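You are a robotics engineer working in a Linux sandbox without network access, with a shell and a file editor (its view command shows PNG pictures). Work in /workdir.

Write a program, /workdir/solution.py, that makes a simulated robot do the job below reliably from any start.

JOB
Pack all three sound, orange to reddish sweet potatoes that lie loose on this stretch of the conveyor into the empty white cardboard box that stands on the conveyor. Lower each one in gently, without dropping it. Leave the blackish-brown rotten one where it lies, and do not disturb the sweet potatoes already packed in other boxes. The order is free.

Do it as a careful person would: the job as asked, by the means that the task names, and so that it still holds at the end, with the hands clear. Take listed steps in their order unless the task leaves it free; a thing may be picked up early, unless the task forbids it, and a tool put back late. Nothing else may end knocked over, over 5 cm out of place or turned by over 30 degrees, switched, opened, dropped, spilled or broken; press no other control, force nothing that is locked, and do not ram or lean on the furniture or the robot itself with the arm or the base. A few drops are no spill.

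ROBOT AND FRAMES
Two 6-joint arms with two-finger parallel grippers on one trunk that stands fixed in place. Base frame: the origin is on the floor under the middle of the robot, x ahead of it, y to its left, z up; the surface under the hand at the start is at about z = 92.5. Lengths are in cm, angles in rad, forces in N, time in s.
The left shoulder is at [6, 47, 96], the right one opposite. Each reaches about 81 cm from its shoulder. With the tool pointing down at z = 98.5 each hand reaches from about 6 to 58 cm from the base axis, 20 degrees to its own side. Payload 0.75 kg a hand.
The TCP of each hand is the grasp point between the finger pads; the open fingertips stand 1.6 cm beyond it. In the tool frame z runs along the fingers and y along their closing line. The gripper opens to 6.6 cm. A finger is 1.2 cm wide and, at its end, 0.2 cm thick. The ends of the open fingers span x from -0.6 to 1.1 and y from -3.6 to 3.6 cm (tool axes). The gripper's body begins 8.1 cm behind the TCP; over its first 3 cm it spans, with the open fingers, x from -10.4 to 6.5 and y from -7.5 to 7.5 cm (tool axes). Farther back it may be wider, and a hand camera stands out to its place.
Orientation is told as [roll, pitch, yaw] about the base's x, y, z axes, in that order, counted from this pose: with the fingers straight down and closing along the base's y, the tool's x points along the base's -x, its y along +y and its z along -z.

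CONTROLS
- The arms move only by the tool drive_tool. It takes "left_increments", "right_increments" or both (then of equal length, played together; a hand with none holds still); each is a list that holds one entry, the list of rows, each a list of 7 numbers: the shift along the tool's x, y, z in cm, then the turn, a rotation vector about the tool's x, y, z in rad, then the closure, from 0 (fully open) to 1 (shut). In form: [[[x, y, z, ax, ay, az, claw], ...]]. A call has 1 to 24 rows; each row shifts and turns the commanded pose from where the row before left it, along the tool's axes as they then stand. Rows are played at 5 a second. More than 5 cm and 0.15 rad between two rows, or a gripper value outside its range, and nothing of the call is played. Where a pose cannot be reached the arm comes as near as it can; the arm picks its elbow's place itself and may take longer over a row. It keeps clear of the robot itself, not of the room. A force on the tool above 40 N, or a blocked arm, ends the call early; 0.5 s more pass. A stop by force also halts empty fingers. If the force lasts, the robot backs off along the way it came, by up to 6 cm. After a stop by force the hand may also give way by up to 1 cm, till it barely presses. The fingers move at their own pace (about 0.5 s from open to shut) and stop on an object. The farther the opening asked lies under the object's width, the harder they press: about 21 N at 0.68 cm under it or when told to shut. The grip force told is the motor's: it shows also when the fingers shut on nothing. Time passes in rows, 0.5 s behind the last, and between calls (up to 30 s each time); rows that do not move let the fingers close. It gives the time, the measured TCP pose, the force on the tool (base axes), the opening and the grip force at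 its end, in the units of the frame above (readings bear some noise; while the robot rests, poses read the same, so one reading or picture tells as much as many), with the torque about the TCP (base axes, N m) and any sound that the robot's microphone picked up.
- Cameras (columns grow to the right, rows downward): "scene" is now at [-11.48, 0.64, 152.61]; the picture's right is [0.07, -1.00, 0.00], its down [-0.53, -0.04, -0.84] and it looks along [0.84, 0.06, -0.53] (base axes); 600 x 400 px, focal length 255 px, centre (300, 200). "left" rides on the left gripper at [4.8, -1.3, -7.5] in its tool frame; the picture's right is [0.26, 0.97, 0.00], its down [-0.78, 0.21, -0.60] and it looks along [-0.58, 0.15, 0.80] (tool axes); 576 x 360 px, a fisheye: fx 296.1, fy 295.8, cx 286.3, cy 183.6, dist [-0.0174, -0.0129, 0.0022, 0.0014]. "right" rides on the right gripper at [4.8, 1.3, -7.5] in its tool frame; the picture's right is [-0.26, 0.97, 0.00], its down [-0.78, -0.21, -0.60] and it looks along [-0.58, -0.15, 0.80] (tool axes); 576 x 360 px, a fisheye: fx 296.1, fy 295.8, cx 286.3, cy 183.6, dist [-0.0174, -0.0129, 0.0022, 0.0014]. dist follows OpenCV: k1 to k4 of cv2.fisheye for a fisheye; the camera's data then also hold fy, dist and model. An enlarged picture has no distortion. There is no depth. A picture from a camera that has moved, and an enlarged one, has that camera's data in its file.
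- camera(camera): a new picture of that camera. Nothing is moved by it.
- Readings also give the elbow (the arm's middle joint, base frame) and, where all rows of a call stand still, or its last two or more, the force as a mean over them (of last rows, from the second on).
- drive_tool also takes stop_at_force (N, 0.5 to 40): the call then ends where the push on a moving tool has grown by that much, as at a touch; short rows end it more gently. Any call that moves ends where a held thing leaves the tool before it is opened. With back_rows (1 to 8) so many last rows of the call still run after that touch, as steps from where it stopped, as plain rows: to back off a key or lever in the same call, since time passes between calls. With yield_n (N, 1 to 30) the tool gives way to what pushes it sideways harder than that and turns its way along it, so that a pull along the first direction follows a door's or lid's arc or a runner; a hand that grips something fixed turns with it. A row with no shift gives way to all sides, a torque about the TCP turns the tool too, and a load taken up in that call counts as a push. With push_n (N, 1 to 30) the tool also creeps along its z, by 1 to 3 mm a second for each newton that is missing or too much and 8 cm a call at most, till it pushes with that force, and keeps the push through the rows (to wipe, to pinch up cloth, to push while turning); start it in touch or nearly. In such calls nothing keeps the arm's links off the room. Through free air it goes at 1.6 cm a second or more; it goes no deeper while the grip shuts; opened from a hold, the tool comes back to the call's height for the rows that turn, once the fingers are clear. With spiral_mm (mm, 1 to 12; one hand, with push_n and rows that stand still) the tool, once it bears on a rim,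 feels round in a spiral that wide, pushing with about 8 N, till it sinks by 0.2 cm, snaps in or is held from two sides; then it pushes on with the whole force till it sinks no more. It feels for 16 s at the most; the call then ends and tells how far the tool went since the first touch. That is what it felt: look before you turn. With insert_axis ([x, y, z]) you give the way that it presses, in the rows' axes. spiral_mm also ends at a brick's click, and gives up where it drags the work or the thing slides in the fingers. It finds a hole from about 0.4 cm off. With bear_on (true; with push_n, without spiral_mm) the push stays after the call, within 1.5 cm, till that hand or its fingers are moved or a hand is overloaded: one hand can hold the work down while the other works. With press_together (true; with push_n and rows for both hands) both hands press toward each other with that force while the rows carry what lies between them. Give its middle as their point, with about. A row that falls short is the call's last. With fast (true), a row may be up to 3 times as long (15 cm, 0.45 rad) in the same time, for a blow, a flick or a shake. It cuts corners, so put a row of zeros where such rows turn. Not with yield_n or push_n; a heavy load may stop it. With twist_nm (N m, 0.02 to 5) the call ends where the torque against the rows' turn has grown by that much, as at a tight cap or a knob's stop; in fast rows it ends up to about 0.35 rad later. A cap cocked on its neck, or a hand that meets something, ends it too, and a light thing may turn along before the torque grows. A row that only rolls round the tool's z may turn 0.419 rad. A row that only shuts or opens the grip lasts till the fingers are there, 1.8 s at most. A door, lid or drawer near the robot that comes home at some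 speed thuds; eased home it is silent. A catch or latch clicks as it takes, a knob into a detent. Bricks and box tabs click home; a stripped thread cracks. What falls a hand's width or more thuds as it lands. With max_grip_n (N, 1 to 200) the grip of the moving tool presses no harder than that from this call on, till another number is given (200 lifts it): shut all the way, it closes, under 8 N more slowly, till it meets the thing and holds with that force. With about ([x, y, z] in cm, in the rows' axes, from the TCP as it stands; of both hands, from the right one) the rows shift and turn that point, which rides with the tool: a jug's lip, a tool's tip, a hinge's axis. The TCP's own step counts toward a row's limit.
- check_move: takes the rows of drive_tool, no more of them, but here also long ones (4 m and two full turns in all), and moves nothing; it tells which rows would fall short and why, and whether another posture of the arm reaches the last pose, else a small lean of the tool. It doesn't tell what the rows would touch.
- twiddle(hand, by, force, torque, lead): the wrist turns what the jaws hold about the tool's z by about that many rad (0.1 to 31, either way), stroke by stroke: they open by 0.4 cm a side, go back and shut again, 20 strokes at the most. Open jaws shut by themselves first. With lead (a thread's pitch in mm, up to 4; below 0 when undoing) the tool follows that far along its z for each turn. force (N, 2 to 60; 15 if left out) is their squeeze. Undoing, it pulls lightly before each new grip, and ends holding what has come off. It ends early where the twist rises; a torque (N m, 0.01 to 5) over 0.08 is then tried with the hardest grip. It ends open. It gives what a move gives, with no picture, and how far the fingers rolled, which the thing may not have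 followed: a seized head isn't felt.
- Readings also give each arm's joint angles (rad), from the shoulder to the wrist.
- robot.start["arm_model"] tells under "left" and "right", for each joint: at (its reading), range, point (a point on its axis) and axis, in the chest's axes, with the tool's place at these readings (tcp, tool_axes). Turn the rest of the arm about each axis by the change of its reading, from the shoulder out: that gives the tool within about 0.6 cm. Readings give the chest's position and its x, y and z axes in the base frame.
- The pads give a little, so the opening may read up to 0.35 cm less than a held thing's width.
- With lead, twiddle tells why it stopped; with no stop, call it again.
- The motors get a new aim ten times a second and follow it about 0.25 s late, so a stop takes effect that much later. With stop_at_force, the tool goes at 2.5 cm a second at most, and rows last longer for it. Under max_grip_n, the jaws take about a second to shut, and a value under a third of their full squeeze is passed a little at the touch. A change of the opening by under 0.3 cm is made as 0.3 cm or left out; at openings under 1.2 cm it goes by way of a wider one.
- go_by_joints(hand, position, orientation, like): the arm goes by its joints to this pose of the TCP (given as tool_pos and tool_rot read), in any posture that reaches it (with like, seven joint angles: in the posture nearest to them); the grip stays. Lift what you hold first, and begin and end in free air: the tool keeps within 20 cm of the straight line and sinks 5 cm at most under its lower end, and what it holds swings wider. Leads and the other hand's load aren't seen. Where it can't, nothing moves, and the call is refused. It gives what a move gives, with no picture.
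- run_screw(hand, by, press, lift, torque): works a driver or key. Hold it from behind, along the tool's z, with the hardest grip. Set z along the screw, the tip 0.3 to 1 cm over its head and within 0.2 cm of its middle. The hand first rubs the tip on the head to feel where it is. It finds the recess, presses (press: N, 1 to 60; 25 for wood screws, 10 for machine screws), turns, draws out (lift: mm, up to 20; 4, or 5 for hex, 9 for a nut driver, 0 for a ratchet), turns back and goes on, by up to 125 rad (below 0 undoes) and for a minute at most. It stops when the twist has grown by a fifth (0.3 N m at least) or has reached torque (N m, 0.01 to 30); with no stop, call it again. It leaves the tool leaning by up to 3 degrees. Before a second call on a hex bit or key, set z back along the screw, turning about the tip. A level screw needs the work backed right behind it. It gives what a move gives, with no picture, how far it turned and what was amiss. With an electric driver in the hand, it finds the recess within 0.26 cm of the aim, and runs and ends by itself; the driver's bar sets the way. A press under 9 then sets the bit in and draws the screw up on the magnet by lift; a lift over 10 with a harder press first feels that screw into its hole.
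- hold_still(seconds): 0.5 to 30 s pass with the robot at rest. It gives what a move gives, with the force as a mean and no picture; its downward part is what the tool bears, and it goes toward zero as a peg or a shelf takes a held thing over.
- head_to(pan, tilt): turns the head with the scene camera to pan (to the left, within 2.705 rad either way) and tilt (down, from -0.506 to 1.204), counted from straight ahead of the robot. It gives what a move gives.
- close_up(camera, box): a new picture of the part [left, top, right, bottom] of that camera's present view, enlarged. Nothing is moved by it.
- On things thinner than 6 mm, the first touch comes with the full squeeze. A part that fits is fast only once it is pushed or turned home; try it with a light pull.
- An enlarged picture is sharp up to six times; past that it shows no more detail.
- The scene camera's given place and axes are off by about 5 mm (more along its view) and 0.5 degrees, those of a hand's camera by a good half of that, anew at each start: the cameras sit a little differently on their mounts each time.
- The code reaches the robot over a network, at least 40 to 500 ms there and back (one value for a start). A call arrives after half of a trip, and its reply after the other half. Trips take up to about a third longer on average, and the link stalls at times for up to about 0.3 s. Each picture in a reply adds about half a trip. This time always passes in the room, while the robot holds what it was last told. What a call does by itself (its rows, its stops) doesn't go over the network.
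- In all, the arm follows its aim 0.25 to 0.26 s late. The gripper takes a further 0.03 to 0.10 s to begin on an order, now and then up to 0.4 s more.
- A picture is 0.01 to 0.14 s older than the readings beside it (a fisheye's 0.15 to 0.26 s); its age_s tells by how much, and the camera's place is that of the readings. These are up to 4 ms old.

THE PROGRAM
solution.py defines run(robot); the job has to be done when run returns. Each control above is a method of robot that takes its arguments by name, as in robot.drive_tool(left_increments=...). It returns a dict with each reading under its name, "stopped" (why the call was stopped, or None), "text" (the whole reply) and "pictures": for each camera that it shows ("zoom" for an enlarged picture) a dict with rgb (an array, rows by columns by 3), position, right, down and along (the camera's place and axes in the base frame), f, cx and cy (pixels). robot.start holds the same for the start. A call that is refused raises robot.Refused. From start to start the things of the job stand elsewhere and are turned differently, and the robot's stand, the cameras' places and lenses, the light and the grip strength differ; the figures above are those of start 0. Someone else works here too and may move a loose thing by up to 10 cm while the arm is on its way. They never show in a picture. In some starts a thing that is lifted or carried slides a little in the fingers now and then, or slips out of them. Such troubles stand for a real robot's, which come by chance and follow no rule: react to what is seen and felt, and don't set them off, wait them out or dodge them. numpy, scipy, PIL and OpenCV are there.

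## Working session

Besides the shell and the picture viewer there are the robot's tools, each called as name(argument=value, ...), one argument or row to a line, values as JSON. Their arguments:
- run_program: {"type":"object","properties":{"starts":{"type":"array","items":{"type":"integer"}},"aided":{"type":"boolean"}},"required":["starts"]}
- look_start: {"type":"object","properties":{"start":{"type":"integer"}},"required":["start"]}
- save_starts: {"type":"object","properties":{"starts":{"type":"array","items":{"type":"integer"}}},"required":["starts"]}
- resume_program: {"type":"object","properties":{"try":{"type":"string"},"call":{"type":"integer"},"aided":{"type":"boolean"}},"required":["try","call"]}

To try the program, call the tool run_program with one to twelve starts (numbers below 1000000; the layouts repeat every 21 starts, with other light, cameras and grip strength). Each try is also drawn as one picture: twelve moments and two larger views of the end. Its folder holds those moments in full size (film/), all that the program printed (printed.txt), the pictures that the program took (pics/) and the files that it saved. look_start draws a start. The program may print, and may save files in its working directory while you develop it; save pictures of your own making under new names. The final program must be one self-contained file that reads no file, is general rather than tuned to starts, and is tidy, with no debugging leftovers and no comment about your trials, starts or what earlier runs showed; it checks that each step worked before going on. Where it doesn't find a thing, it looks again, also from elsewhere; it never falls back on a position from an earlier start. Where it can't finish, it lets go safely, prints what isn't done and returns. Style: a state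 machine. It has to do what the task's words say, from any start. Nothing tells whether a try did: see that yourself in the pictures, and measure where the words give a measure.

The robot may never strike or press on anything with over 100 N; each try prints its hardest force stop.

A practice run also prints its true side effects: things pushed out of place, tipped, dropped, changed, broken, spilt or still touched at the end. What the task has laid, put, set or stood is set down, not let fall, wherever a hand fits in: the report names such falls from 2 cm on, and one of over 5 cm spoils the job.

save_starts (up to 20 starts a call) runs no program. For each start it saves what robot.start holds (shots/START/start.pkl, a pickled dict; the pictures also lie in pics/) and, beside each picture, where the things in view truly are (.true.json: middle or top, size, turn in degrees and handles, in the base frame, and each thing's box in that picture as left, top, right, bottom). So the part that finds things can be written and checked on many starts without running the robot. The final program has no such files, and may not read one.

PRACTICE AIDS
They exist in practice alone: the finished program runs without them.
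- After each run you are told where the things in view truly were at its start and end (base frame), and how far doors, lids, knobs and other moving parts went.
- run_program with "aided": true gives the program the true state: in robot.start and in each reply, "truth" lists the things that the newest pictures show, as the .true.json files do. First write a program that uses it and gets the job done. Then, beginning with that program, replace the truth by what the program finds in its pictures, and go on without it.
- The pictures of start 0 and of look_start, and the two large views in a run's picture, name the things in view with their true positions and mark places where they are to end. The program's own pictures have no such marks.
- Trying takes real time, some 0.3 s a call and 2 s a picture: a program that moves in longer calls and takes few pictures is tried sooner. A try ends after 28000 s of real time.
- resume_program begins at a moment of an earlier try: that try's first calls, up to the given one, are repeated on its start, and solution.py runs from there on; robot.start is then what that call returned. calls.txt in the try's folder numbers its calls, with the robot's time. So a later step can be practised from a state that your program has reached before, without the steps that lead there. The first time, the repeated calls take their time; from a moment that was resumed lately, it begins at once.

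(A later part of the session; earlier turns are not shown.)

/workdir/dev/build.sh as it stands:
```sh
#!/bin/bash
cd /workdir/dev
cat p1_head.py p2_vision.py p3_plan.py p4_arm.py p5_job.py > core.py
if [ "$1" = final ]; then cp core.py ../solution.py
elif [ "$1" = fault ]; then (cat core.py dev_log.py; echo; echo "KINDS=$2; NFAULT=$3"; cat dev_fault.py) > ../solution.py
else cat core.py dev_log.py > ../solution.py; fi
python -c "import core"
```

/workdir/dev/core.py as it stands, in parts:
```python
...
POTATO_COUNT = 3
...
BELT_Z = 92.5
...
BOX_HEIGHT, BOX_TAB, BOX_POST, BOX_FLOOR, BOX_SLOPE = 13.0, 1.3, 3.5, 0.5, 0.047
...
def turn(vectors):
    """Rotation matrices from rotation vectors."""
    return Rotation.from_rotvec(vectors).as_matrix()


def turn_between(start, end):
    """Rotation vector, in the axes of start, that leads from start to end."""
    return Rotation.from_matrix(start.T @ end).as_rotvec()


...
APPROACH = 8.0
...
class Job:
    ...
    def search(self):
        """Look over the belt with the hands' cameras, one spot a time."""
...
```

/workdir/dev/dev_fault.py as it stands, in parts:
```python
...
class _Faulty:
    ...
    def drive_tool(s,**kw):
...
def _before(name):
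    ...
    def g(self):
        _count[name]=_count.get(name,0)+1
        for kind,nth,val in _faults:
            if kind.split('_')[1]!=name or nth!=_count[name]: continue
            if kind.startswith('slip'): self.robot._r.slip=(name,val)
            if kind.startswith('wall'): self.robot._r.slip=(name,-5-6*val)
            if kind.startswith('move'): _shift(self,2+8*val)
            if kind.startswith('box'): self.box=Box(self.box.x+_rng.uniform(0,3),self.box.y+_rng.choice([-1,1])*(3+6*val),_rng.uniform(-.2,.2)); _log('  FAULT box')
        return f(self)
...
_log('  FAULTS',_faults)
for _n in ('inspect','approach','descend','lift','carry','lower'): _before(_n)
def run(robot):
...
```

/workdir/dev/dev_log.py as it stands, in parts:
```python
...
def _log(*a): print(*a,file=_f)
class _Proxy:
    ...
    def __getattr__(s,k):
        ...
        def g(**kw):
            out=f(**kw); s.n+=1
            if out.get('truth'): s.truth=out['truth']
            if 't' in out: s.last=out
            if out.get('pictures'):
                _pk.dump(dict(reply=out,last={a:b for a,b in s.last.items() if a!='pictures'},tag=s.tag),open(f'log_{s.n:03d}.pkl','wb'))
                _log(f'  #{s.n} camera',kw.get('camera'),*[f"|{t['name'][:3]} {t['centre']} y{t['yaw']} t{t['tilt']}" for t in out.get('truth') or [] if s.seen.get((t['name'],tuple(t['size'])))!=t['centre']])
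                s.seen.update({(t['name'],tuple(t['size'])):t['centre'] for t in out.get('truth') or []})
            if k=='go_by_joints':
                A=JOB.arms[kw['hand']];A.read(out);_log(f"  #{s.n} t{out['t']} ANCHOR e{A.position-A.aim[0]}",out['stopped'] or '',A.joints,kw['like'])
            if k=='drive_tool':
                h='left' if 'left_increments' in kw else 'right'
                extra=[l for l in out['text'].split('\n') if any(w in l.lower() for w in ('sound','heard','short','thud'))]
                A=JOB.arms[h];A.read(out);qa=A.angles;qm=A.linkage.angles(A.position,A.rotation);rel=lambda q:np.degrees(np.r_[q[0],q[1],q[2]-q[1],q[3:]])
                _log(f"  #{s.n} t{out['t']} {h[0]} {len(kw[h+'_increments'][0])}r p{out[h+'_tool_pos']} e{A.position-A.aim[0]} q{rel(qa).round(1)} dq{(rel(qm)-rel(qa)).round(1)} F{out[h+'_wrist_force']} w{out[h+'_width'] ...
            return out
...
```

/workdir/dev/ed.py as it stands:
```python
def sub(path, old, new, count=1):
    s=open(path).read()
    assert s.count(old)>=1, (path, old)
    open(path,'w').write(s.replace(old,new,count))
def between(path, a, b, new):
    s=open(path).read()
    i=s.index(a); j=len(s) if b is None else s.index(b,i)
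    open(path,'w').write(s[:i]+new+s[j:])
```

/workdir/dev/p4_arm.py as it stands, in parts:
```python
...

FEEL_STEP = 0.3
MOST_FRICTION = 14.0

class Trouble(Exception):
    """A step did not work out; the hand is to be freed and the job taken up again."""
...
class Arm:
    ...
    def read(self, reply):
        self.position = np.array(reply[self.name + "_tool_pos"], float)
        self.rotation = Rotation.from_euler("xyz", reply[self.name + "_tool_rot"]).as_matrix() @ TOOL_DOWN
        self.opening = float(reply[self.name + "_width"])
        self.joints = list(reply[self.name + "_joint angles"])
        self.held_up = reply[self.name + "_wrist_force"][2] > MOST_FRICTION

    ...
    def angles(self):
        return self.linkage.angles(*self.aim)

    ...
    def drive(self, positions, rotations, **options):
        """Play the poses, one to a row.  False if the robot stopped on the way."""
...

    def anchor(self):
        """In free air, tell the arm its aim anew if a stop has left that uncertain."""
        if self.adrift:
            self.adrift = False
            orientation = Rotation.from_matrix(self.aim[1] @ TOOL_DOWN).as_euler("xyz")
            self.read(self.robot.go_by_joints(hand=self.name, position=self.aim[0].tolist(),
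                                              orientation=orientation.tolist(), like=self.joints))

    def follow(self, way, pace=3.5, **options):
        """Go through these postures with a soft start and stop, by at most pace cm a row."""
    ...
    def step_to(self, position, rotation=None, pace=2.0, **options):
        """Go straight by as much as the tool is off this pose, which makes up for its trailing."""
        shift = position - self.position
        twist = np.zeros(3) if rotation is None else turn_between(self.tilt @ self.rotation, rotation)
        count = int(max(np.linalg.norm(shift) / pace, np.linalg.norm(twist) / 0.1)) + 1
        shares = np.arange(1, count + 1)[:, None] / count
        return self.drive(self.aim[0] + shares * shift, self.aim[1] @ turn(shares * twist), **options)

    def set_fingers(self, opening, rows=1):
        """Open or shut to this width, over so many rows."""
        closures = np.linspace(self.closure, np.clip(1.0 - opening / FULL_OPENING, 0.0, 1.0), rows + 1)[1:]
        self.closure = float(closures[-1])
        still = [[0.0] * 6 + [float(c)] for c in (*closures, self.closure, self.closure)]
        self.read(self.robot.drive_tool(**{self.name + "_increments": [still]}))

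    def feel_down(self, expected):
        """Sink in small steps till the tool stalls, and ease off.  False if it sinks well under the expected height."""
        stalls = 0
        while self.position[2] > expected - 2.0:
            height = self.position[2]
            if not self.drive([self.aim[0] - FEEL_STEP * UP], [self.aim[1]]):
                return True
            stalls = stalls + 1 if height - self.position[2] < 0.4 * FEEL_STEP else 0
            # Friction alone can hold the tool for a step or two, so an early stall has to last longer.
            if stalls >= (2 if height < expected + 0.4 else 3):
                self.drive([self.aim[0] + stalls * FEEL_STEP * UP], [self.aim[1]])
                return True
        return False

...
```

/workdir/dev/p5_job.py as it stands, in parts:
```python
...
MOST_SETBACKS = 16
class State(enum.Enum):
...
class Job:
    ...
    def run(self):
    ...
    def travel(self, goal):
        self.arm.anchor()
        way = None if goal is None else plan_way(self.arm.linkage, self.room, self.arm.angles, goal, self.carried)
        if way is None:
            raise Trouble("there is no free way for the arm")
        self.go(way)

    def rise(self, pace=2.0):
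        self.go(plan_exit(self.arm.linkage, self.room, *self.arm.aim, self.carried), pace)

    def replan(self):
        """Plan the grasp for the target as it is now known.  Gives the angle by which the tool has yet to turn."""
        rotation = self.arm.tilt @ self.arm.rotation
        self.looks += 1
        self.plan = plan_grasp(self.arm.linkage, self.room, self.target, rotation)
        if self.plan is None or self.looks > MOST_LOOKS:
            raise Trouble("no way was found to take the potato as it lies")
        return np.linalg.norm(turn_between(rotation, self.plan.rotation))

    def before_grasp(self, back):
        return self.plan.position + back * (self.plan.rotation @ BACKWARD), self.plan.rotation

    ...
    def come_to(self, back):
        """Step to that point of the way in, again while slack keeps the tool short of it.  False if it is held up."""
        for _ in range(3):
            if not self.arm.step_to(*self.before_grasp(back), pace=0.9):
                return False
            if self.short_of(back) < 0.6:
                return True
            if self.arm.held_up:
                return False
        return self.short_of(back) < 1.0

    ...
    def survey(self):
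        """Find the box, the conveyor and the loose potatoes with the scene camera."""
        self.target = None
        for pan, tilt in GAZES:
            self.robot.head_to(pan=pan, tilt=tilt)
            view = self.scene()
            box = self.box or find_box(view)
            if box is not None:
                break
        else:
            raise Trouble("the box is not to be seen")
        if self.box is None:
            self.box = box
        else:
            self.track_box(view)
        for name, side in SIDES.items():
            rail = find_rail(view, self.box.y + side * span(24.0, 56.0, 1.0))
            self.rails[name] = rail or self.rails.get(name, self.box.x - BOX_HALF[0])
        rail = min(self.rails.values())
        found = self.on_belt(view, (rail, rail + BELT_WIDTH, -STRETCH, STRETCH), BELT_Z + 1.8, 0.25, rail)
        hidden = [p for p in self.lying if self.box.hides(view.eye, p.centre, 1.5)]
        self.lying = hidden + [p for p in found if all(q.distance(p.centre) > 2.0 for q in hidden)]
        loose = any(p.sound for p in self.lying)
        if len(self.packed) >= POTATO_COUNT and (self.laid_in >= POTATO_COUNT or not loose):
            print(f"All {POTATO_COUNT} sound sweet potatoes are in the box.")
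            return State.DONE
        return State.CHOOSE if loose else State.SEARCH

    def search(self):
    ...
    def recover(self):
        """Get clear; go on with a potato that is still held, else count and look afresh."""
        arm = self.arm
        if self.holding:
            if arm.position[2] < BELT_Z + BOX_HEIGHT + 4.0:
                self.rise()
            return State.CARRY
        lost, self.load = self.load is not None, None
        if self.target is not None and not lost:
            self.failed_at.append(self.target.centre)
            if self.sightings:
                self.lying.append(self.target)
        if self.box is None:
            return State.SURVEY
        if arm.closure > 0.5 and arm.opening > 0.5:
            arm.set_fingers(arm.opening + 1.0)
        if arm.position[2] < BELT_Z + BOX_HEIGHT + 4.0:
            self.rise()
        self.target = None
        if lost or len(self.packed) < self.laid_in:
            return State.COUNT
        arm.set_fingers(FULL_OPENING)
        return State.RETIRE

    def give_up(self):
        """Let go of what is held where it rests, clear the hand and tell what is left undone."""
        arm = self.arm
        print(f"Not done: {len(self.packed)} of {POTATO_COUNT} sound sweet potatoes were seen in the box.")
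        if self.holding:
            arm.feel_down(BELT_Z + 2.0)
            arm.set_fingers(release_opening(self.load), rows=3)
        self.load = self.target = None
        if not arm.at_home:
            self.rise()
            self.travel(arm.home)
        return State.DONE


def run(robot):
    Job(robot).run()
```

```bash
cd /workdir; grep -n "" runs/014_start214/trace.txt | sed -n 186,225p | cut -c1-330; ls runs/014_start214 runs/014_start214/film; sed -n 105,125p runs/014_start214/calls.txt | cut -c1-300
```

```text
186:  #103 camera left |swe [52.0, 30.8, 99.8] y131.0 t3
187:CARRY
188:  #104 t179.0 l 12r p[54.4, 7.27, 114.0] e[ 0.02  0.16 -1.24] q[-39.5  41.9  27.5   0.   65.3   5.5] dq[ 0.2  0.3  1.1 -0.1  0.4  0.2] F[-21.5, 17.8, -13.8] w4.1 g30.0 
189:  #105 camera scene |swe [53.8, 7.7, 113.4] y133.0 t36
190:  place [56.6   5.27 96.51] z[ 0.37 -0.3  -0.88] c1.3
191:LOWER
192:  #106 t183.4 l 12r p[56.61, 5.35, 96.45] e[ 0.01  0.07 -0.82] q[-39.5  57.9  27.5   0.   65.3   5.5] dq[ 0.   0.9 -0.4  0.1  0.5  0.1] F[-11.6, 9.7, -0.5] w4.1 g30.7 
193:  #107 t184.5 l 1r p[56.64, 5.33, 96.39] e[ 0.04  0.05 -0.58] q[-39.5  57.8  28.3   0.   64.7   5.5] dq[-0.   0.8 -0.6  0.2  0.5 -0.1] F[6.0, -4.3, 7.4] w4.1 g29.6 
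194:  #108 t185.6 l 1r p[56.7, 5.27, 96.32] e[ 0.1  -0.01 -0.35] q[-39.5  57.7  29.    0.   64.    5.5] dq[ 0.   0.7 -0.7  0.2  0.3 -0.1] F[20.2, -17.8, 16.3] w4.1 g30.7 
195:  #109 t186.8 l 1r p[56.7, 5.27, 96.34] e[ 0.1  -0.01 -0.93] q[-39.5  57.9  27.5   0.   65.3   5.5] dq[ 0.   0.5  0.7  0.2 -0.9 -0.1] F[-9.3, 8.5, -2.1] w4.1 g30.3 
196:  #110 camera left |swe [56.0, 5.8, 95.9] y134.0 t22
197:RELEASE
198:  #111 t189.3 l 5r p[56.59, 5.36, 96.33] e[-0.01  0.08 -0.94] q[-39.5  57.9  27.5   0.   65.3   5.5] dq[ 0.   0.6  0.4  0.1 -0.2  0. ] F[-8.6, 7.4, -1.3] w5.62 g0.1 
199:  #112 t191.2 l 10r p[56.39, 5.44, 100.07] e[  2.01  -1.67 -15.17] q[-39.5  41.9  27.5   0.   65.3   5.5] dq[-0.  13.5 -0.1  0.   0.6 -0. ] F[-23.1, 19.3, -8.9] w5.62 g0.2 stopped in row 6 (left hand): the force on the tool passed its limit at 40 N (the readings are from after the stop); the commanded pose is now the measure
200:  TROUBLE release the arm was stopped on its way
201:RECOVER
202:  #113 t193.6 l 7r p[53.63, 7.74, 104.55] e[ 0.45 -0.35 -2.35] q[-39.5  44.4  33.8   0.   70.4   5.4] dq[ 0.1  2.3  0.  -0.2 -0.6  0.2] F[25.5, -21.0, 7.8] w5.62 g0.0 
203:  #114 t195.1 l 3r p[53.62, 7.89, 104.51] e[ 0.44 -0.2  -2.39] q[-39.5  44.4  33.8   0.   70.4   5.4] dq[ 0.   2.   0.5  0.4 -0.7 -0. ] F[26.7, -20.3, 8.8] w6.61 g0.0 
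204:RETIRE
205:  #115 t196.2 ANCHOR e[ 0.33 -0.12 -2.45]  [0.689, 0.616, 0.0, 0.792, -0.005, 1.227, -0.096] [0.689, 0.616, 0.0, 0.792, -0.005, 1.22, -0.096]
206:  #116 t200.6 l 17r p[30.67, 46.7, 115.2] e[ 0.64 -0.3  -0.56] q[ -0.1  -8.1  79.7   0.1 108.8  -0.1] dq[-0.7  1.5 -0.2 -0.  -0.3 -0.3] F[12.7, -1.6, 10.2] w6.61 g0.1 
207:SURVEY
208:  #118 camera scene |swe [56.5, 5.5, 95.9] y136.0 t3
209:  box [50.65 -0.65 -0.11] {'left': 34.2, 'right': 33.5} 
210:    [90.88 26.15 94.3 ] y112 8.0x2.0 s-0.30*
211:SEARCH
212:  #119 t207.2 l 15r p[42.27, 33.71, 117.77] e[ 0.07  0.08 -0.53] q[-20.3  23.5  38.2   0.  118.3  69.7] dq[ 0.2  0.1  1.  -0.1 -0.3 -0.4] F[-19.1, 8.2, -19.6] w6.61 g0.1 
213:  #120 camera left
214:SEARCH
215:  #121 t209.8 l 5r p[51.38, 35.28, 116.72] e[-0.39  0.   -0.74] q[-13.8  36.6  20.1  -1.4 111.9  75.5] dq[-0.1 -1.1  3.3  0.1 -0.7 -0.2] F[-24.3, 4.7, -18.6] w6.61 g0.0 
216:  #122 camera left
217:SEARCH
218:  #123 t212.6 l 6r p[58.91, 26.5, 110.18] e[ 0.5   0.06 -2.61] q[-20.2  31.4  44.8  -3.6  69.6  70. ] dq[0.1 2.4 0.2 0.5 0.5 0. ] F[27.2, -9.0, 12.1] w6.61 g0.1 
219:  #124 camera left
220:CHOOSE
221:SEARCH
222:  #125 t216.8 l 11r p[52.0, 54.33, 116.3] e[ 0.57 -0.08 -1.57] q[  9.9  32.7  25.7  -1.5 110.2  99.2] dq[-0.1  1.2  1.2 -0.2 -0.5 -0.3] F[-11.6, -3.4, -14.7] w6.61 g0.0 
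223:  #126 camera left
224:SEARCH
225:  #127 t219.4 l 5r p[43.19, 54.67, 116.99] e[ 0.99  0.04 -1.31] q[ 11.9  19.4  44.    0.  116.6 101.9] dq[-0.3  2.1 -0.1  0.  -0.5  0.1] F[20.9, 2.8, 13.3] w6.61 g0.1 
runs/014_start214:
calls.txt
film
film.png
log_000.pkl
log_002.pkl
log_004.pkl
log_005.pkl
log_007.pkl
log_010.pkl
log_016.pkl
log_018.pkl
log_023.pkl
log_026.pkl
log_028.pkl
log_029.pkl
log_031.pkl
log_035.pkl
log_041.pkl
log_043.pkl
log_045.pkl
log_053.pkl
log_058.pkl
log_061.pkl
log_063.pkl
log_064.pkl
log_066.pkl
log_069.pkl
log_075.pkl
log_077.pkl
log_084.pkl
log_087.pkl
log_089.pkl
log_090.pkl
log_092.pkl
log_095.pkl
log_101.pkl
log_103.pkl
log_105.pkl
log_110.pkl
log_118.pkl
log_120.pkl
log_122.pkl
log_124.pkl
log_126.pkl
log_128.pkl
log_131.pkl
log_133.pkl
log_134.pkl
log_136.pkl
log_137.pkl
log_139.pkl
log_140.pkl
log_142.pkl
log_145.pkl
log_152.pkl
log_154.pkl
log_159.pkl
log_162.pkl
log_164.pkl
log_165.pkl
log_167.pkl
log_170.pkl
log_179.pkl
log_181.pkl
log_183.pkl
log_190.pkl
log_195.pkl
log_198.pkl
pics
printed.txt
solution.py
trace.txt

runs/014_start214/film:
00_0s.png
01_19s.png
02_53s.png
03_73s.png
04_94s.png
05_107s.png
06_151s.png
07_179s.png
08_217s.png
09_243s.png
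10_316s.png
11_343s.png
105 179.5 s camera
106 183.4 s drive_tool
107 184.5 s drive_tool
108 185.6 s drive_tool
109 186.8 s drive_tool
110 187.2 s camera
111 189.3 s drive_tool
112 191.2 s drive_tool
113 193.6 s drive_tool
114 195.1 s drive_tool
115 196.2 s go_by_joints
116 200.6 s drive_tool
117 202.0 s head_to
118 202.5 s camera
119 207.2 s drive_tool
120 207.6 s camera
121 209.8 s drive_tool
122 210.2 s camera
123 212.6 s drive_tool
124 213.0 s camera
125 216.8 s drive_tool
```

```bash
cd /workdir; cat > dev/t22.py <<'E'
import glob,re,numpy as np
rows=[];stops=[]
for f in sorted(glob.glob('runs/01*/trace.txt')):
    tag=''
    for l in open(f):
        if re.match(r'^[A-Z_]+$',l.strip()) and not l.startswith(' '): tag=l.strip()
        m=re.search(r'q\[([^\]]*)\] dq\[[^\]]*\] F\[([^\]]*)\]',l)
        if m:
            q=[float(x) for x in m.group(1).split()];F=[float(x) for x in m.group(2).split(',')]
            if 'passed its limit' in l: stops.append((f,tag,q))
            elif 'left the tool' not in l: rows.append((q[2],np.linalg.norm(F),tag,q[1]))
a=np.array([r[:2] for r in rows]);tags=np.array([r[2] for r in rows])
for lo in range(10,70,5):
    s=(a[:,0]>=lo)&(a[:,0]<lo+5)
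    if s.any(): print(lo,s.sum(),np.percentile(a[s,1],[50,90,99,100]).round(1),{t:int((tags[s]==t).sum()) for t in set(tags[s])})
print(stops)
E
python dev/t22.py; cat runs/014_start214/printed.txt; grep -l "passed its limit" runs/*/trace.txt
```

```text
10 1 [27.1 27.1 27.1 27.1] {np.str_('GIVE_UP'): 1}
15 43 [27.  31.5 34.  34.5] {np.str_('INSPECT'): 8, np.str_('RECOVER'): 6, np.str_('APPROACH'): 3, np.str_('SEARCH'): 1, np.str_('COUNT'): 25}
20 153 [22.6 32.8 37.2 39.7] {np.str_('CARRY'): 24, np.str_('INSPECT'): 14, np.str_('RELEASE'): 22, np.str_('RECOVER'): 3, np.str_('APPROACH'): 2, np.str_('SEARCH'): 7, np.str_('LOWER'): 33, np.str_('COUNT'): 48}
25 470 [22.3 31.6 34.9 36.7] {np.str_('CARRY'): 50, np.str_('INSPECT'): 9, np.str_('RELEASE'): 77, np.str_('RECOVER'): 3, np.str_('APPROACH'): 12, np.str_('DESCEND'): 4, np.str_('SEARCH'): 9, np.str_('LOWER'): 228, np.str_('LIFT'): 2, np.str_('COUNT'): 76}
30 435 [20.4 29.8 33.9 34.7] {np.str_('CARRY'): 32, np.str_('RELEASE'): 61, np.str_('INSPECT'): 11, np.str_('RECOVER'): 3, np.str_('APPROACH'): 3, np.str_('DESCEND'): 12, np.str_('GRASP'): 3, np.str_('SEARCH'): 2, np.str_('LOWER'): 221, np.str_('COUNT'): 87}
35 236 [21.9 28.4 31.6 33.8] {np.str_('CARRY'): 18, np.str_('INSPECT'): 27, np.str_('RELEASE'): 28, np.str_('RECOVER'): 4, np.str_('APPROACH'): 9, np.str_('DESCEND'): 14, np.str_('SEARCH'): 1, np.str_('LOWER'): 107, np.str_('LIFT'): 2, np.str_('COUNT'): 26}
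40 192 [22.4 27.3 31.1 31.8] {np.str_('CARRY'): 7, np.str_('RELEASE'): 16, np.str_('INSPECT'): 9, np.str_('RECOVER'): 19, np.str_('APPROACH'): 4, np.str_('DESCEND'): 22, np.str_('SEARCH'): 14, np.str_('LOWER'): 56, np.str_('LIFT'): 11, np.str_('COUNT'): 34}
45 157 [17.1 26.1 29.9 35.1] {np.str_('CARRY'): 7, np.str_('RELEASE'): 14, np.str_('INSPECT'): 10, np.str_('RECOVER'): 4, np.str_('APPROACH'): 5, np.str_('DESCEND'): 40, np.str_('GRASP'): 2, np.str_('SEARCH'): 5, np.str_('LOWER'): 48, np.str_('LIFT'): 7, np.str_('GIVE_UP'): 1, np.str_('COUNT'): 14}
50 229 [16.1 25.1 27.2 29.3] {np.str_('CARRY'): 5, np.str_('RELEASE'): 11, np.str_('INSPECT'): 39, np.str_('RECOVER'): 5, np.str_('APPROACH'): 13, np.str_('DESCEND'): 72, np.str_('GRASP'): 18, np.str_('LOWER'): 40, np.str_('LIFT'): 13, np.str_('COUNT'): 13}
55 273 [16.1 23.  25.3 27.3] {np.str_('CARRY'): 8, np.str_('INSPECT'): 45, np.str_('RELEASE'): 15, np.str_('RECOVER'): 29, np.str_('APPROACH'): 15, np.str_('GRASP'): 30, np.str_('DESCEND'): 55, np.str_('LOWER'): 53, np.str_('LIFT'): 8, np.str_('GIVE_UP'): 1, np.str_('COUNT'): 14}
60 213 [ 9.5 20.8 24.3 24.6] {np.str_('INSPECT'): 24, np.str_('RELEASE'): 1, np.str_('RECOVER'): 4, np.str_('APPROACH'): 28, np.str_('GRASP'): 21, np.str_('DESCEND'): 105, np.str_('LOWER'): 11, np.str_('LIFT'): 15, np.str_('COUNT'): 4}
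65 173 [ 9.  20.2 21.6 21.8] {np.str_('INSPECT'): 8, np.str_('RECOVER'): 14, np.str_('APPROACH'): 24, np.str_('GRASP'): 21, np.str_('DESCEND'): 78, np.str_('LIFT'): 25, np.str_('COUNT'): 3}
[('runs/014_start214/trace.txt', 'RELEASE', [-39.5, 41.9, 27.5, 0.0, 65.3, 5.5])]
CARRY: the arm was stopped on its way
CARRY: the arm was stopped on its way
RELEASE: the arm was stopped on its way
CARRY: the arm was stopped on its way
All 3 sound sweet potatoes are in the box.
runs/014_start214/trace.txt
```

```bash
cd /workdir/dev; ./build.sh fault "['move_inspect','move_approach','move_descend']" 3; tail -3 ../solution.py
```

```text
def run(robot):
    global JOB
    JOB=Job(_Proxy(_Faulty(robot))); JOB.run()
```

run_program(
  starts=[217,218,219,220,221,222],
)

```text
start 217: the program ran to its end; ended at 191 s after 120 calls; force stops 0; side effects: none; picture: runs/015_start217/film.png
truly, at the start (base frame, cm): sweet potato middle [41.9, -29.8, 94.1], turned -142.0 degrees; empty sweet potato box middle [48.2, 0.0, 100.3], turned 90.0 degrees; sweet potato middle [42.8, 30.0, 94.4], turned -95.0 degrees; sweet potato middle [52.8, 29.6, 94.4], turned 131.0 degrees
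truly, at the end (base frame, cm): sweet potato middle [46.1, -6.9, 95.1], turned -134.0 degrees; empty sweet potato box middle [48.2, 0.0, 100.3], turned 90.0 degrees; sweet potato middle [52.6, 7.9, 95.7], turned 117.0 degrees; sweet potato middle [44.4, 10.3, 95.3], turned -39.0 degrees; rotten sweet potato middle [71.0, 17.5, 94.1], turned 163.0 degrees
APPROACH: the potato is not where it was
All 3 sound sweet potatoes are in the box.

start 218: the program ran to its end; ended at 168 s after 117 calls; force stops 0; side effects: none; picture: runs/015_start218/film.png
truly, at the start (base frame, cm): sweet potato middle [40.8, -39.4, 94.1], turned -43.0 degrees; empty sweet potato box middle [48.2, 0.0, 100.3], turned 90.0 degrees; sweet potato middle [37.9, 37.5, 94.4], turned 101.0 degrees; sweet potato middle [52.8, 29.6, 94.4], turned 131.0 degrees; rotten sweet potato middle [75.7, 35.2, 94.1], turned 28.0 degrees
truly, at the end (base frame, cm): sweet potato middle [45.6, -8.2, 95.1], turned 44.0 degrees; empty sweet potato box middle [48.2, 0.0, 100.3], turned 90.0 degrees; sweet potato middle [50.8, 8.8, 95.6], turned 131.0 degrees; sweet potato middle [43.6, 8.9, 95.3], turned -47.0 degrees; rotten sweet potato middle [75.7, 35.2, 94.1], turned 28.0 degrees
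All 3 sound sweet potatoes are in the box.

start 219: the program ran to its end; ended at 161 s after 121 calls; force stops 0; side effects: none; picture: runs/015_start219/film.png
truly, at the start (base frame, cm): sweet potato middle [43.2, -36.8, 94.1], turned -166.0 degrees; empty sweet potato box middle [43.2, 5.0, 100.3], turned 90.0 degrees; sweet potato middle [34.2, 31.4, 94.4], turned 110.0 degrees; sweet potato middle [47.8, 34.6, 94.4], turned 131.0 degrees; rotten sweet potato middle [72.8, 41.4, 94.1], turned -128.0 degrees
truly, at the end (base frame, cm): sweet potato middle [39.8, -4.1, 95.1], turned -137.0 degrees; empty sweet potato box middle [43.2, 5.0, 100.3], turned 90.0 degrees; sweet potato middle [38.6, 12.6, 95.3], turned -47.0 degrees; sweet potato middle [48.5, 13.4, 95.8], turned 48.0 degrees; rotten sweet potato middle [72.8, 41.4, 94.1], turned -128.0 degrees
All 3 sound sweet potatoes are in the box.

start 220: the program ran to its end; ended at 205 s after 115 calls; force stops 0; side effects: none; picture: runs/015_start220/film.png
truly, at the start (base frame, cm): sweet potato middle [57.7, -29.2, 94.1], turned -104.0 degrees; empty sweet potato box middle [53.2, 5.0, 100.3], turned 90.0 degrees; sweet potato middle [44.4, 35.5, 94.4], turned -78.0 degrees; sweet potato middle [57.8, 34.6, 94.4], turned 131.0 degrees
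truly, at the end (base frame, cm): sweet potato middle [49.0, -3.4, 95.0], turned -136.0 degrees; empty sweet potato box middle [53.2, 5.0, 100.3], turned 90.0 degrees; sweet potato middle [48.4, 13.9, 95.2], turned 134.0 degrees; sweet potato middle [58.6, 11.7, 95.8], turned 128.0 degrees
All 3 sound sweet potatoes are in the box.

start 221: the program ran to its end; ended at 173 s after 114 calls; force stops 0; side effects: none; picture: runs/015_start221/film.png
truly, at the start (base frame, cm): sweet potato middle [47.7, -35.1, 94.1], turned -9.0 degrees; empty sweet potato box middle [53.2, 0.0, 100.3], turned 90.0 degrees; sweet potato middle [48.0, 38.0, 94.4], turned 117.0 degrees; sweet potato middle [57.8, 29.6, 94.4], turned 131.0 degrees; rotten sweet potato middle [92.7, 22.1, 94.1], turned 16.0 degrees
truly, at the end (base frame, cm): sweet potato middle [50.8, -6.2, 95.1], turned 3.0 degrees; empty sweet potato box middle [53.2, -0.1, 100.3], turned 90.0 degrees; sweet potato middle [59.0, 5.7, 95.7], turned 139.0 degrees; sweet potato middle [49.2, 7.6, 95.3], turned 141.0 degrees; rotten sweet potato middle [92.7, 22.1, 94.1], turned 16.0 degrees
All 3 sound sweet potatoes are in the box.

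start 222: the program ran to its end; ended at 210 s after 110 calls; force stops 0; side effects: none; picture: runs/015_start222/film.png
truly, at the start (base frame, cm): sweet potato middle [50.4, -42.4, 94.1], turned 146.0 degrees; empty sweet potato box middle [48.2, -5.0, 100.3], turned 90.0 degrees; sweet potato middle [38.9, 36.4, 94.4], turned -35.0 degrees; sweet potato middle [52.8, 24.6, 94.4], turned 131.0 degrees; rotten sweet potato middle [74.7, 17.8, 94.1], turned -67.0 degrees
truly, at the end (base frame, cm): sweet potato middle [45.8, -15.2, 95.1], turned -132.0 degrees; empty sweet potato box middle [48.3, -5.1, 100.3], turned 90.0 degrees; sweet potato middle [48.2, 1.9, 95.5], turned -82.0 degrees; sweet potato middle [53.9, -1.8, 95.8], turned 163.0 degrees; rotten sweet potato middle [74.7, 17.8, 94.1], turned -67.0 degrees
All 3 sound sweet potatoes are in the box.
```

```bash
cd /workdir/dev; python summ.py '015_*'; ./build.sh fault "['box_inspect','box_carry','slip_lower']" 3
```

```text
015_start217 I A I FAULT shift [-3.97  8.55  0.  ] A TROUBLE sight_again the potato is not where it was TROUBLE approach the potato is not where it was RECOVER FAULT shift [-4.42 -6.25  0.  ] I I A I A FAULT shift [-1.27  7.49  0.  ] MOVED I A
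015_start218 I FAULT shift [2.64 2.04 0.  ] A MOVED FAULT shift [1.97 4.4  0.  ] I A FAULT shift [-3.23  2.12  0.  ] MOVED I A I A I A
015_start219 I FAULT shift [1.22 4.64 0.  ] A MOVED I A FAULT shift [ 3.26 -4.7   0.  ] I I A I I A FAULT shift [ 4.1  -1.14  0.  ] MOVED I A
015_start220 I A FAULT shift [-3.74 -2.2   0.  ] I I A I FAULT shift [-1.66 -6.67  0.  ] A MOVED I A FAULT shift [ 3.36 -1.09  0.  ] MOVED I A
015_start221 I A FAULT shift [ 2.1  -8.93  0.  ] I I A I FAULT shift [ 7.5  -0.23  0.  ] A MOVED I A FAULT shift [-0.05 -4.3   0.  ] MOVED I A
015_start222 I A I FAULT shift [ 8.69 -3.3   0.  ] A MOVED FAULT shift [-6.61 -3.08  0.  ] I A I A FAULT shift [-0.52  5.04  0.  ] MOVED I A
```

run_program(
  starts=[223,224,225,226,227,228],
)

```text
start 223: the program ran to its end; ended at 152 s after 90 calls; force stops 0; side effects: potato was dropped, not set down; picture: runs/016_start223/film.png
truly, at the start (base frame, cm): sweet potato middle [37.7, -23.5, 94.1], turned 17.0 degrees; empty sweet potato box middle [43.2, 5.0, 100.3], turned 90.0 degrees; sweet potato middle [39.0, 43.8, 94.4], turned -6.0 degrees; sweet potato middle [47.8, 34.6, 94.4], turned 131.0 degrees; rotten sweet potato middle [67.7, 38.6, 94.1], turned -23.0 degrees
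truly, at the end (base frame, cm): sweet potato middle [40.9, -5.3, 95.1], turned 44.0 degrees; empty sweet potato box middle [43.2, 5.0, 100.3], turned 90.0 degrees; sweet potato middle [41.2, 12.9, 95.4], turned -53.0 degrees; sweet potato middle [49.2, 10.9, 95.8], turned 134.0 degrees; rotten sweet potato middle [67.7, 38.6, 94.1], turned -23.0 degrees
LOWER: the arm was stopped on its way
All 3 sound sweet potatoes are in the box.

start 224: the program ran to its end; ended at 133 s after 93 calls; force stops 0; side effects: potato was dropped, not set down; picture: runs/016_start224/film.png
truly, at the start (base frame, cm): sweet potato middle [47.6, -34.8, 94.1], turned 102.0 degrees; empty sweet potato box middle [48.2, 0.0, 100.3], turned 90.0 degrees; sweet potato middle [39.1, 41.2, 94.4], turned 13.0 degrees; sweet potato middle [52.8, 29.6, 94.4], turned 131.0 degrees
truly, at the end (base frame, cm): sweet potato middle [46.2, -8.0, 95.1], turned 44.0 degrees; empty sweet potato box middle [48.2, 0.0, 100.3], turned 90.0 degrees; sweet potato middle [53.9, 4.7, 95.7], turned -49.0 degrees; sweet potato middle [44.5, 8.5, 95.4], turned -42.0 degrees; rotten sweet potato middle [79.1, 17.6, 94.1], turned 158.0 degrees
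LOWER: the arm was stopped on its way
All 3 sound sweet potatoes are in the box.

start 225: the program ran to its end; ended at 160 s after 104 calls; force stops 0; side effects: none; picture: runs/016_start225/film.png
truly, at the start (base frame, cm): sweet potato middle [42.8, -42.5, 94.1], turned -109.0 degrees; empty sweet potato box middle [43.2, -5.0, 100.3], turned 90.0 degrees; sweet potato middle [35.7, 35.3, 94.4], turned 56.0 degrees; sweet potato middle [47.8, 24.6, 94.4], turned 131.0 degrees; rotten sweet potato middle [83.6, 22.3, 94.1], turned 63.0 degrees
truly, at the end (base frame, cm): sweet potato middle [43.1, -15.1, 95.2], turned -136.0 degrees; empty sweet potato box middle [43.1, -4.9, 100.3], turned 90.0 degrees; sweet potato middle [41.8, 3.6, 95.4], turned -44.0 degrees; sweet potato middle [49.0, -0.7, 95.9], turned 157.0 degrees; rotten sweet potato middle [83.6, 22.3, 94.1], turned 63.0 degrees
LOWER: the arm was stopped on its way
All 3 sound sweet potatoes are in the box.

start 226: the program ran to its end; ended at 157 s after 93 calls; force stops 0; side effects: potato was dropped, not set down; picture: runs/016_start226/film.png
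truly, at the start (base frame, cm): sweet potato middle [39.0, -34.2, 94.1], turned -161.0 degrees; empty sweet potato box middle [43.2, 0.0, 100.3], turned 90.0 degrees; sweet potato middle [34.4, 36.3, 94.4], turned 112.0 degrees; sweet potato middle [47.8, 29.6, 94.4], turned 131.0 degrees; rotten sweet potato middle [74.8, 20.6, 94.1], turned -167.0 degrees
truly, at the end (base frame, cm): sweet potato middle [42.2, -9.1, 95.2], turned -135.0 degrees; empty sweet potato box middle [43.2, 0.0, 100.3], turned 90.0 degrees; sweet potato middle [38.3, 3.1, 95.2], turned 179.0 degrees; sweet potato middle [46.5, 6.9, 95.7], turned -59.0 degrees; rotten sweet potato middle [74.8, 20.6, 94.1], turned -167.0 degrees
LOWER: the arm was stopped on its way
All 3 sound sweet potatoes are in the box.

start 227: the program ran to its end; ended at 137 s after 104 calls; force stops 0; side effects: potato was dropped, not set down; picture: runs/016_start227/film.png
truly, at the start (base frame, cm): sweet potato middle [51.6, -34.6, 94.1], turned 82.0 degrees; empty sweet potato box middle [48.2, 5.0, 100.3], turned 90.0 degrees; sweet potato middle [38.2, 36.3, 94.4], turned -77.0 degrees; sweet potato middle [52.8, 34.6, 94.4], turned 131.0 degrees
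truly, at the end (base frame, cm): sweet potato middle [45.9, -0.5, 95.1], turned 49.0 degrees; empty sweet potato box middle [48.1, 5.0, 100.3], turned 90.0 degrees; sweet potato middle [44.5, 15.5, 95.3], turned 130.0 degrees; sweet potato middle [52.6, 12.6, 95.7], turned 120.0 degrees; rotten sweet potato middle [71.3, 22.4, 94.1], turned -14.0 degrees
LOWER: the arm was stopped on its way
All 3 sound sweet potatoes are in the box.

start 228: the program ran to its end; ended at 141 s after 95 calls; force stops 0; side effects: none; picture: runs/016_start228/film.png
truly, at the start (base frame, cm): sweet potato middle [49.4, -32.9, 94.1], turned -109.0 degrees; empty sweet potato box middle [48.2, 0.0, 100.3], turned 90.0 degrees; sweet potato middle [39.2, 29.5, 94.4], turned -80.0 degrees; sweet potato middle [52.8, 29.6, 94.4], turned 131.0 degrees; rotten sweet potato middle [84.1, 38.3, 94.1], turned 131.0 degrees
truly, at the end (base frame, cm): sweet potato middle [46.1, -9.5, 95.1], turned -140.0 degrees; empty sweet potato box middle [48.2, 0.0, 100.3], turned 90.0 degrees; sweet potato middle [41.7, 12.0, 95.2], turned 134.0 degrees; sweet potato middle [53.8, 7.8, 95.8], turned -40.0 degrees; rotten sweet potato middle [84.1, 38.3, 94.1], turned 131.0 degrees
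LOWER: the arm was stopped on its way
All 3 sound sweet potatoes are in the box.
```

```bash
cd /workdir/dev; python summ.py '016_*' | cut -c1-420; ls ../shots | wc -l; grep -n "options" p*.py; awk 'length>120{print FILENAME": "FNR": "length}' p[1-5]*.py; cat summ.py ed.py; python -m pyflakes core.py 2>&1 | head
```

```text
016_start223 I A FAULT box I BOX MOVED [44.    5.25  0.46] A FAULT box BOX MOVED [43.85  5.1  -0.  ] FAULT slip at row 4 of 12 <#50 LOWER the held thing left the tool heard: thud> TROUBLE lower the arm was stopped on its way RECOVER I A
016_start224 FAULT box I BOX MOVED [48.65  0.15  0.57] A I A FAULT box BOX MOVED [48.75  0.    0.  ] I A FAULT slip at row 2 of 12 <#86 LOWER the held thing left the tool heard: thud> TROUBLE lower the arm was stopped on its way RECOVER
016_start225 FAULT box I BOX MOVED [44.45 -5.    1.15] A I A FAULT box BOX MOVED [44.55 -5.    0.  ] I A FAULT slip at row 11 of 12 <#87 LOWER the held thing left the tool> TROUBLE lower the arm was stopped on its way RECOVER
016_start226 I A FAULT slip at row 5 of 12 <#19 LOWER the held thing left the tool> TROUBLE lower the arm was stopped on its way RECOVER I A FAULT box BOX MOVED [43.55 -0.25  0.  ] FAULT box I BOX MOVED [43.4  -0.25  0.23] A
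016_start227 I I A FAULT box I BOX MOVED [48.55  5.6   0.46] I A FAULT box BOX MOVED [48.6   5.6   0.57] I A FAULT slip at row 6 of 12 <#96 LOWER the held thing left the tool heard: thud> TROUBLE lower the arm was stopped on its way RECOVER
016_start228 I A FAULT slip at row 10 of 12 <#20 LOWER the held thing left the tool> TROUBLE lower the arm was stopped on its way RECOVER I A FAULT box I BOX MOVED [49.    0.4   0.69] A FAULT box BOX MOVED [49.    0.4   0.69]
21
p4_arm.py:74:    def drive(self, positions, rotations, **options):
p4_arm.py:82:            reply = self.robot.drive_tool(**{self.name + "_increments": [part.tolist()]}, **options)
p4_arm.py:97:    def follow(self, way, pace=3.5, **options):
p4_arm.py:111:                          rotations @ turn(fading * turn_between(start[1], self.aim[1])), **options)
p4_arm.py:113:    def step_to(self, position, rotation=None, pace=2.0, **options):
p4_arm.py:119:        return self.drive(self.aim[0] + shares * shift, self.aim[1] @ turn(shares * twist), **options)
p5_job.py:260:        options = []
p5_job.py:267:                options.append((cost, arm, potato, others, plan))
p5_job.py:268:        if not options:
p5_job.py:270:        _, arm, self.target, self.lying, self.plan = min(options, key=lambda option: option[0])
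"""short digest of traces"""
import sys,re,glob,numpy as np
for run in sorted(sum([glob.glob('/workdir/runs/'+a) for a in sys.argv[1:]],[]),key=lambda r:int(r.split('start')[1])):
    L=open(run+'/trace.txt').read().split('\n');out=[];pos=None;known={};state=''
    for i,l in enumerate(L):
        if l and l[0]!=' ': 
            state=l; 
            if l=='INSPECT' or l=='APPROACH': out.append(l[0])
            if l in('SEARCH','RECOVER','GIVE_UP'): out.append(l)
        m=re.search(r' p\[(.*?)\] e.*F\[(.*?)\] w(\S+) g(\S+) ?(.*)',l)
        if m:
            pos=np.array(eval(m[1]));w=float(m[3])
            if m[5].strip(): out.append(f'<{l.split()[0]} {state} {m[5].strip()[:110]}>')
        m=re.search(r' o(\S+) d(\S+) s(\S+) c(\S+)$',l)
        if m and 'plan' in l: plan=f'd{m[2]}c{m[4]}'
        if 'FAULT ' in l or 'TROUBLE' in l or 'BOX MOVED' in l: out.append(l.strip()[:90])
        if 'sight False' in l: out.append('MOVED')
        if 'camera' in l and pos is not None and state in('LIFT','LOWER','GRASP'):
            T=[(np.array(eval(a)),t) for a,t in re.findall(r'\|swe (\[.*?\]) y\S+ t(\d+)',l)]
            if state=='GRASP': out.append(f'{plan} w{w:.1f}'+(f' push{min(np.linalg.norm(T[0][0]-k) for k in seen):.1f}' if T else ''))
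            elif T:
                c,t=min(T,key=lambda t:np.linalg.norm(t[0]-pos))
                out.append(f'dz{c[2]-pos[2]:.1f}' if state=='LIFT' else f'z{c[2]:.1f}t{t} |')
        if 'camera' in l: 
            seen=(seen if i>3 else [])+[np.array(eval(a)) for a in re.findall(r'\|swe (\[.*?\])',l)]
    print(run.split('/')[-1],' '.join(out))
def sub(path, old, new, count=1):
    s=open(path).read()
    assert s.count(old)>=1, (path, old)
    open(path,'w').write(s.replace(old,new,count))
def between(path, a, b, new):
    s=open(path).read()
    i=s.index(a); j=len(s) if b is None else s.index(b,i)
    open(path,'w').write(s[:i]+new+s[j:])
python3.13: No module named pyflakes
```

```bash
cd /workdir/dev; cp -r /workdir/dev /tmp/dev_backup_1 2>/dev/null; cat > /tmp/e.py <<'E'
from ed import *
between('p4_arm.py','    def drive(self','    def anchor(self)','''    def drive(self, positions, rotations):
        """Play the poses, one to a row.  False if the robot stopped on the way."""
        poses = list(zip(positions, rotations))
        for first in range(0, len(poses), MOST_ROWS):
            part = poses[first:first + MOST_ROWS]
            rows = [np.r_[start[1].T @ (end[0] - start[0]), turn_between(start[1], end[1]), self.closure].tolist()
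                    for start, end in zip([self.aim] + part, part)]
            reply = self.robot.drive_tool(**{self.name + "_increments": [rows]})
            self.read(reply)
            if reply["stopped"]:
                self.aim, self.adrift = (self.position, self.rotation), True
                return False
            self.aim = part[-1]
        return True

''')
sub('p4_arm.py','FEEL_STEP = 0.3\n','MOST_ROWS = 24\nFEEL_STEP = 0.3\n')
sub('p4_arm.py','def follow(self, way, pace=3.5, **options)','def follow(self, way, pace)')
sub('p4_arm.py','self.aim[1])), **options)','self.aim[1])))')
sub('p4_arm.py','rotation=None, pace=2.0, **options)','rotation=None, pace=0.9)')
sub('p4_arm.py','turn(shares * twist), **options)','turn(shares * twist))')
sub('p5_job.py','self.arm.step_to(*self.before_grasp(back), pace=0.9)','self.arm.step_to(*self.before_grasp(back))')
sub('p4_arm.py','Sink in small steps till the tool stalls, and ease off.  False if it sinks well under the expected height.','Sink in small steps till the tool stalls, and ease off.  False if it gets well under this height.')
sub('p5_job.py','''    def replan(self):''','''    def get_clear(self):
        if self.arm.position[2] < BELT_Z + BOX_HEIGHT + 4.0:
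            self.rise()

    def replan(self):''')
sub('p5_job.py','''            if arm.position[2] < BELT_Z + BOX_HEIGHT + 4.0:
                self.rise()
            return State.CARRY''','''            self.get_clear()
            return State.CARRY''')
sub('p5_job.py','''        if arm.position[2] < BELT_Z + BOX_HEIGHT + 4.0:
            self.rise()
        self.target = None''','''        self.get_clear()
        self.target = None''')
between('p5_job.py','    def give_up(self)','def run(robot)','''    def give_up(self):
        """Put a potato that is still held back where it was taken, clear the hand and tell what is left undone."""
        arm = self.arm
        print(f"Not done: only {len(self.packed)} of {POTATO_COUNT} sound sweet potatoes were seen in the box.")
        if self.holding:
            self.get_clear()
            self.travel(arm.linkage.angles(*self.before_grasp(APPROACH)))
            for back in (4.2, 1.5, 0.6):
                self.come_to(back)
            arm.feel_down(self.plan.position[2])
        self.load = None
        self.loosen()
        if not arm.at_home:
            self.get_clear()
            self.travel(arm.home)
        return State.DONE


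''')
sub('p5_job.py','''        if arm.closure > 0.5 and arm.opening > 0.5:
            arm.set_fingers(arm.opening + 1.0)
''','''        self.loosen()
''')
sub('p5_job.py','''    def get_clear(self):''','''    def loosen(self):
        """Open the fingers a little if they are shut on something."""
        if self.arm.closure > 0.9 and self.arm.opening > 0.5:
            self.arm.set_fingers(self.arm.opening + 1.2, rows=3)

    def get_clear(self):''')
sub('p5_job.py','''            print(f"All {POTATO_COUNT} sound sweet potatoes are in the box.")
''','''            print(f"All {POTATO_COUNT} sound sweet potatoes are in the box.")
            if self.laid_in < POTATO_COUNT:
                print(f"Not done as asked: {POTATO_COUNT - self.laid_in} of them fell in and was not lowered.")
''')
# dev log: aim from rows
sub('dev_log.py',"A=JOB.arms[h];A.read(out);qa=A.angles;","""A=JOB.arms[h];A.read(out);ap,aR=A.aim
                for r in kw[h+'_increments'][0]: ap,aR=ap+aR@np.array(r[:3]),aR@turn(r[3:6])
                qa=A.linkage.angles(ap,aR);""")
sub('dev_log.py',"r p{out[h+'_tool_pos']} e{A.position-A.aim[0]}","r p{out[h+'_tool_pos']} e{A.position-ap}")
sub('dev_fault.py',"            if kind.startswith('box')","            if kind.startswith('quit'): self.setbacks=MOST_SETBACKS; _log('  FAULT quit'); raise Trouble('injected')\n            if kind.startswith('box')")
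sub('dev_fault.py',"('inspect','approach','descend','lift','carry','lower')","('inspect','approach','descend','grasp','lift','carry','lower','release')")
E
python /tmp/e.py 2>&1 || (cp /tmp/e.py ./_e.py; python _e.py; rm _e.py); grep -n "def loosen" -A4 p5_job.py; ./build.sh fault "['quit_grasp','quit_lift','quit_carry','quit_lower','quit_release']" 1
```

```text
Traceback (most recent call last):
  File "/tmp/e.py", line 1, in <module>
    from ed import *
ModuleNotFoundError: No module named 'ed'
169:    def loosen(self):
170-        """Open the fingers a little if they are shut on something."""
171-        if self.arm.closure > 0.9 and self.arm.opening > 0.5:
172-            self.arm.set_fingers(self.arm.opening + 1.2, rows=3)
173-
```

run_program(
  starts=[229,230,231,232,233,234],
)

```text
start 229: the program ran to its end; ended at 22 s after 16 calls; force stops 0; side effects: none; picture: runs/017_start229/film.png
truly, at the start (base frame, cm): sweet potato middle [46.3, -33.5, 94.1], turned 53.0 degrees; empty sweet potato box middle [48.2, 0.0, 100.3], turned 90.0 degrees; sweet potato middle [38.8, 26.5, 94.4], turned 76.0 degrees; sweet potato middle [52.8, 29.6, 94.4], turned 131.0 degrees; rotten sweet potato middle [78.8, 25.5, 94.1], turned -121.0 degrees
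truly, at the end (base frame, cm): sweet potato middle [46.3, -33.5, 94.1], turned 53.0 degrees; empty sweet potato box middle [48.2, 0.0, 100.3], turned 90.0 degrees; sweet potato middle [38.8, 26.5, 94.4], turned 76.0 degrees; sweet potato middle [52.8, 29.6, 94.4], turned 131.0 degrees; rotten sweet potato middle [78.8, 25.5, 94.1], turned -121.0 degrees
GRASP: injected
Not done: only 0 of 3 sound sweet potatoes were seen in the box.

start 230: the program ran to its end; ended at 66 s after 44 calls; force stops 0; side effects: none; picture: runs/017_start230/film.png
truly, at the start (base frame, cm): sweet potato middle [47.0, -35.5, 94.1], turned 116.0 degrees; empty sweet potato box middle [48.2, -5.0, 100.3], turned 90.0 degrees; sweet potato middle [38.7, 25.8, 94.4], turned 4.0 degrees; sweet potato middle [52.8, 24.6, 94.4], turned 131.0 degrees; rotten sweet potato middle [87.2, 26.0, 94.1], turned 176.0 degrees
truly, at the end (base frame, cm): sweet potato middle [47.2, -35.3, 94.1], turned 116.0 degrees; empty sweet potato box middle [48.2, -5.0, 100.3], turned 90.0 degrees; sweet potato middle [38.7, 25.8, 94.4], turned 4.0 degrees; sweet potato middle [52.8, 24.6, 94.4], turned 131.0 degrees; rotten sweet potato middle [87.2, 26.0, 94.1], turned 176.0 degrees
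RELEASE: injected
Not done: only 0 of 3 sound sweet potatoes were seen in the box.

start 231: the program ran to its end; ended at 178 s after 103 calls; force stops 0; side effects: none; picture: runs/017_start231/film.png
truly, at the start (base frame, cm): sweet potato middle [42.1, -30.3, 94.1], turned 120.0 degrees; empty sweet potato box middle [48.2, 0.0, 100.3], turned 90.0 degrees; sweet potato middle [40.5, 39.4, 94.4], turned -62.0 degrees; sweet potato middle [52.8, 29.6, 94.4], turned 131.0 degrees; rotten sweet potato middle [83.2, 39.4, 94.1], turned -88.0 degrees
truly, at the end (base frame, cm): sweet potato middle [45.1, -9.0, 95.1], turned -133.0 degrees; empty sweet potato box middle [48.2, 0.0, 100.3], turned 90.0 degrees; sweet potato middle [53.0, 6.2, 95.7], turned -60.0 degrees; sweet potato middle [52.7, 29.7, 94.4], turned 131.0 degrees; rotten sweet potato middle [83.2, 39.4, 94.1], turned -88.0 degrees
LOWER: injected
Not done: only 2 of 3 sound sweet potatoes were seen in the box.

start 232: the program ran to its end; ended at 95 s after 61 calls; force stops 0; side effects: none; picture: runs/017_start232/film.png
truly, at the start (base frame, cm): sweet potato middle [54.2, -34.5, 94.1], turned 92.0 degrees; empty sweet potato box middle [48.2, 0.0, 100.3], turned 90.0 degrees; sweet potato middle [50.0, 38.4, 94.4], turned 1.0 degrees; sweet potato middle [52.8, 29.6, 94.4], turned 131.0 degrees
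truly, at the end (base frame, cm): sweet potato middle [46.7, -8.0, 95.1], turned 42.0 degrees; empty sweet potato box middle [48.2, 0.0, 100.3], turned 90.0 degrees; sweet potato middle [49.9, 38.2, 94.4], turned 2.0 degrees; sweet potato middle [52.8, 29.6, 94.4], turned 131.0 degrees; rotten sweet potato middle [69.6, 18.9, 94.1], turned -11.0 degrees
CARRY: injected
Not done: only 1 of 3 sound sweet potatoes were seen in the box.

start 233: the program ran to its end; ended at 21 s after 16 calls; force stops 0; side effects: none; picture: runs/017_start233/film.png
truly, at the start (base frame, cm): sweet potato middle [46.0, -31.0, 94.1], turned -4.0 degrees; empty sweet potato box middle [48.2, 0.0, 100.3], turned 90.0 degrees; sweet potato middle [36.2, 35.4, 94.4], turned 68.0 degrees; sweet potato middle [52.8, 29.6, 94.4], turned 131.0 degrees; rotten sweet potato middle [76.8, 28.1, 94.1], turned 161.0 degrees
truly, at the end (base frame, cm): sweet potato middle [46.0, -31.0, 94.1], turned -4.0 degrees; empty sweet potato box middle [48.2, 0.0, 100.3], turned 90.0 degrees; sweet potato middle [36.2, 35.4, 94.4], turned 68.0 degrees; sweet potato middle [52.8, 29.6, 94.4], turned 131.0 degrees; rotten sweet potato middle [76.8, 28.1, 94.1], turned 161.0 degrees
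GRASP: injected
Not done: only 0 of 3 sound sweet potatoes were seen in the box.

start 234: the program ran to its end; ended at 83 s after 62 calls; force stops 0; side effects: none; picture: runs/017_start234/film.png
truly, at the start (base frame, cm): sweet potato middle [41.4, -36.4, 94.1], turned 172.0 degrees; empty sweet potato box middle [48.2, 0.0, 100.3], turned 90.0 degrees; sweet potato middle [40.1, 42.0, 94.4], turned 137.0 degrees; sweet potato middle [52.8, 29.6, 94.4], turned 131.0 degrees; rotten sweet potato middle [67.0, 28.4, 94.1], turned -54.0 degrees
truly, at the end (base frame, cm): sweet potato middle [45.1, -9.8, 95.1], turned -134.0 degrees; empty sweet potato box middle [48.2, 0.0, 100.3], turned 90.0 degrees; sweet potato middle [40.0, 42.0, 94.4], turned 137.0 degrees; sweet potato middle [52.8, 29.6, 94.4], turned 131.0 degrees; rotten sweet potato middle [67.0, 28.4, 94.1], turned -54.0 degrees
CARRY: injected
Not done: only 1 of 3 sound sweet potatoes were seen in the box.
```

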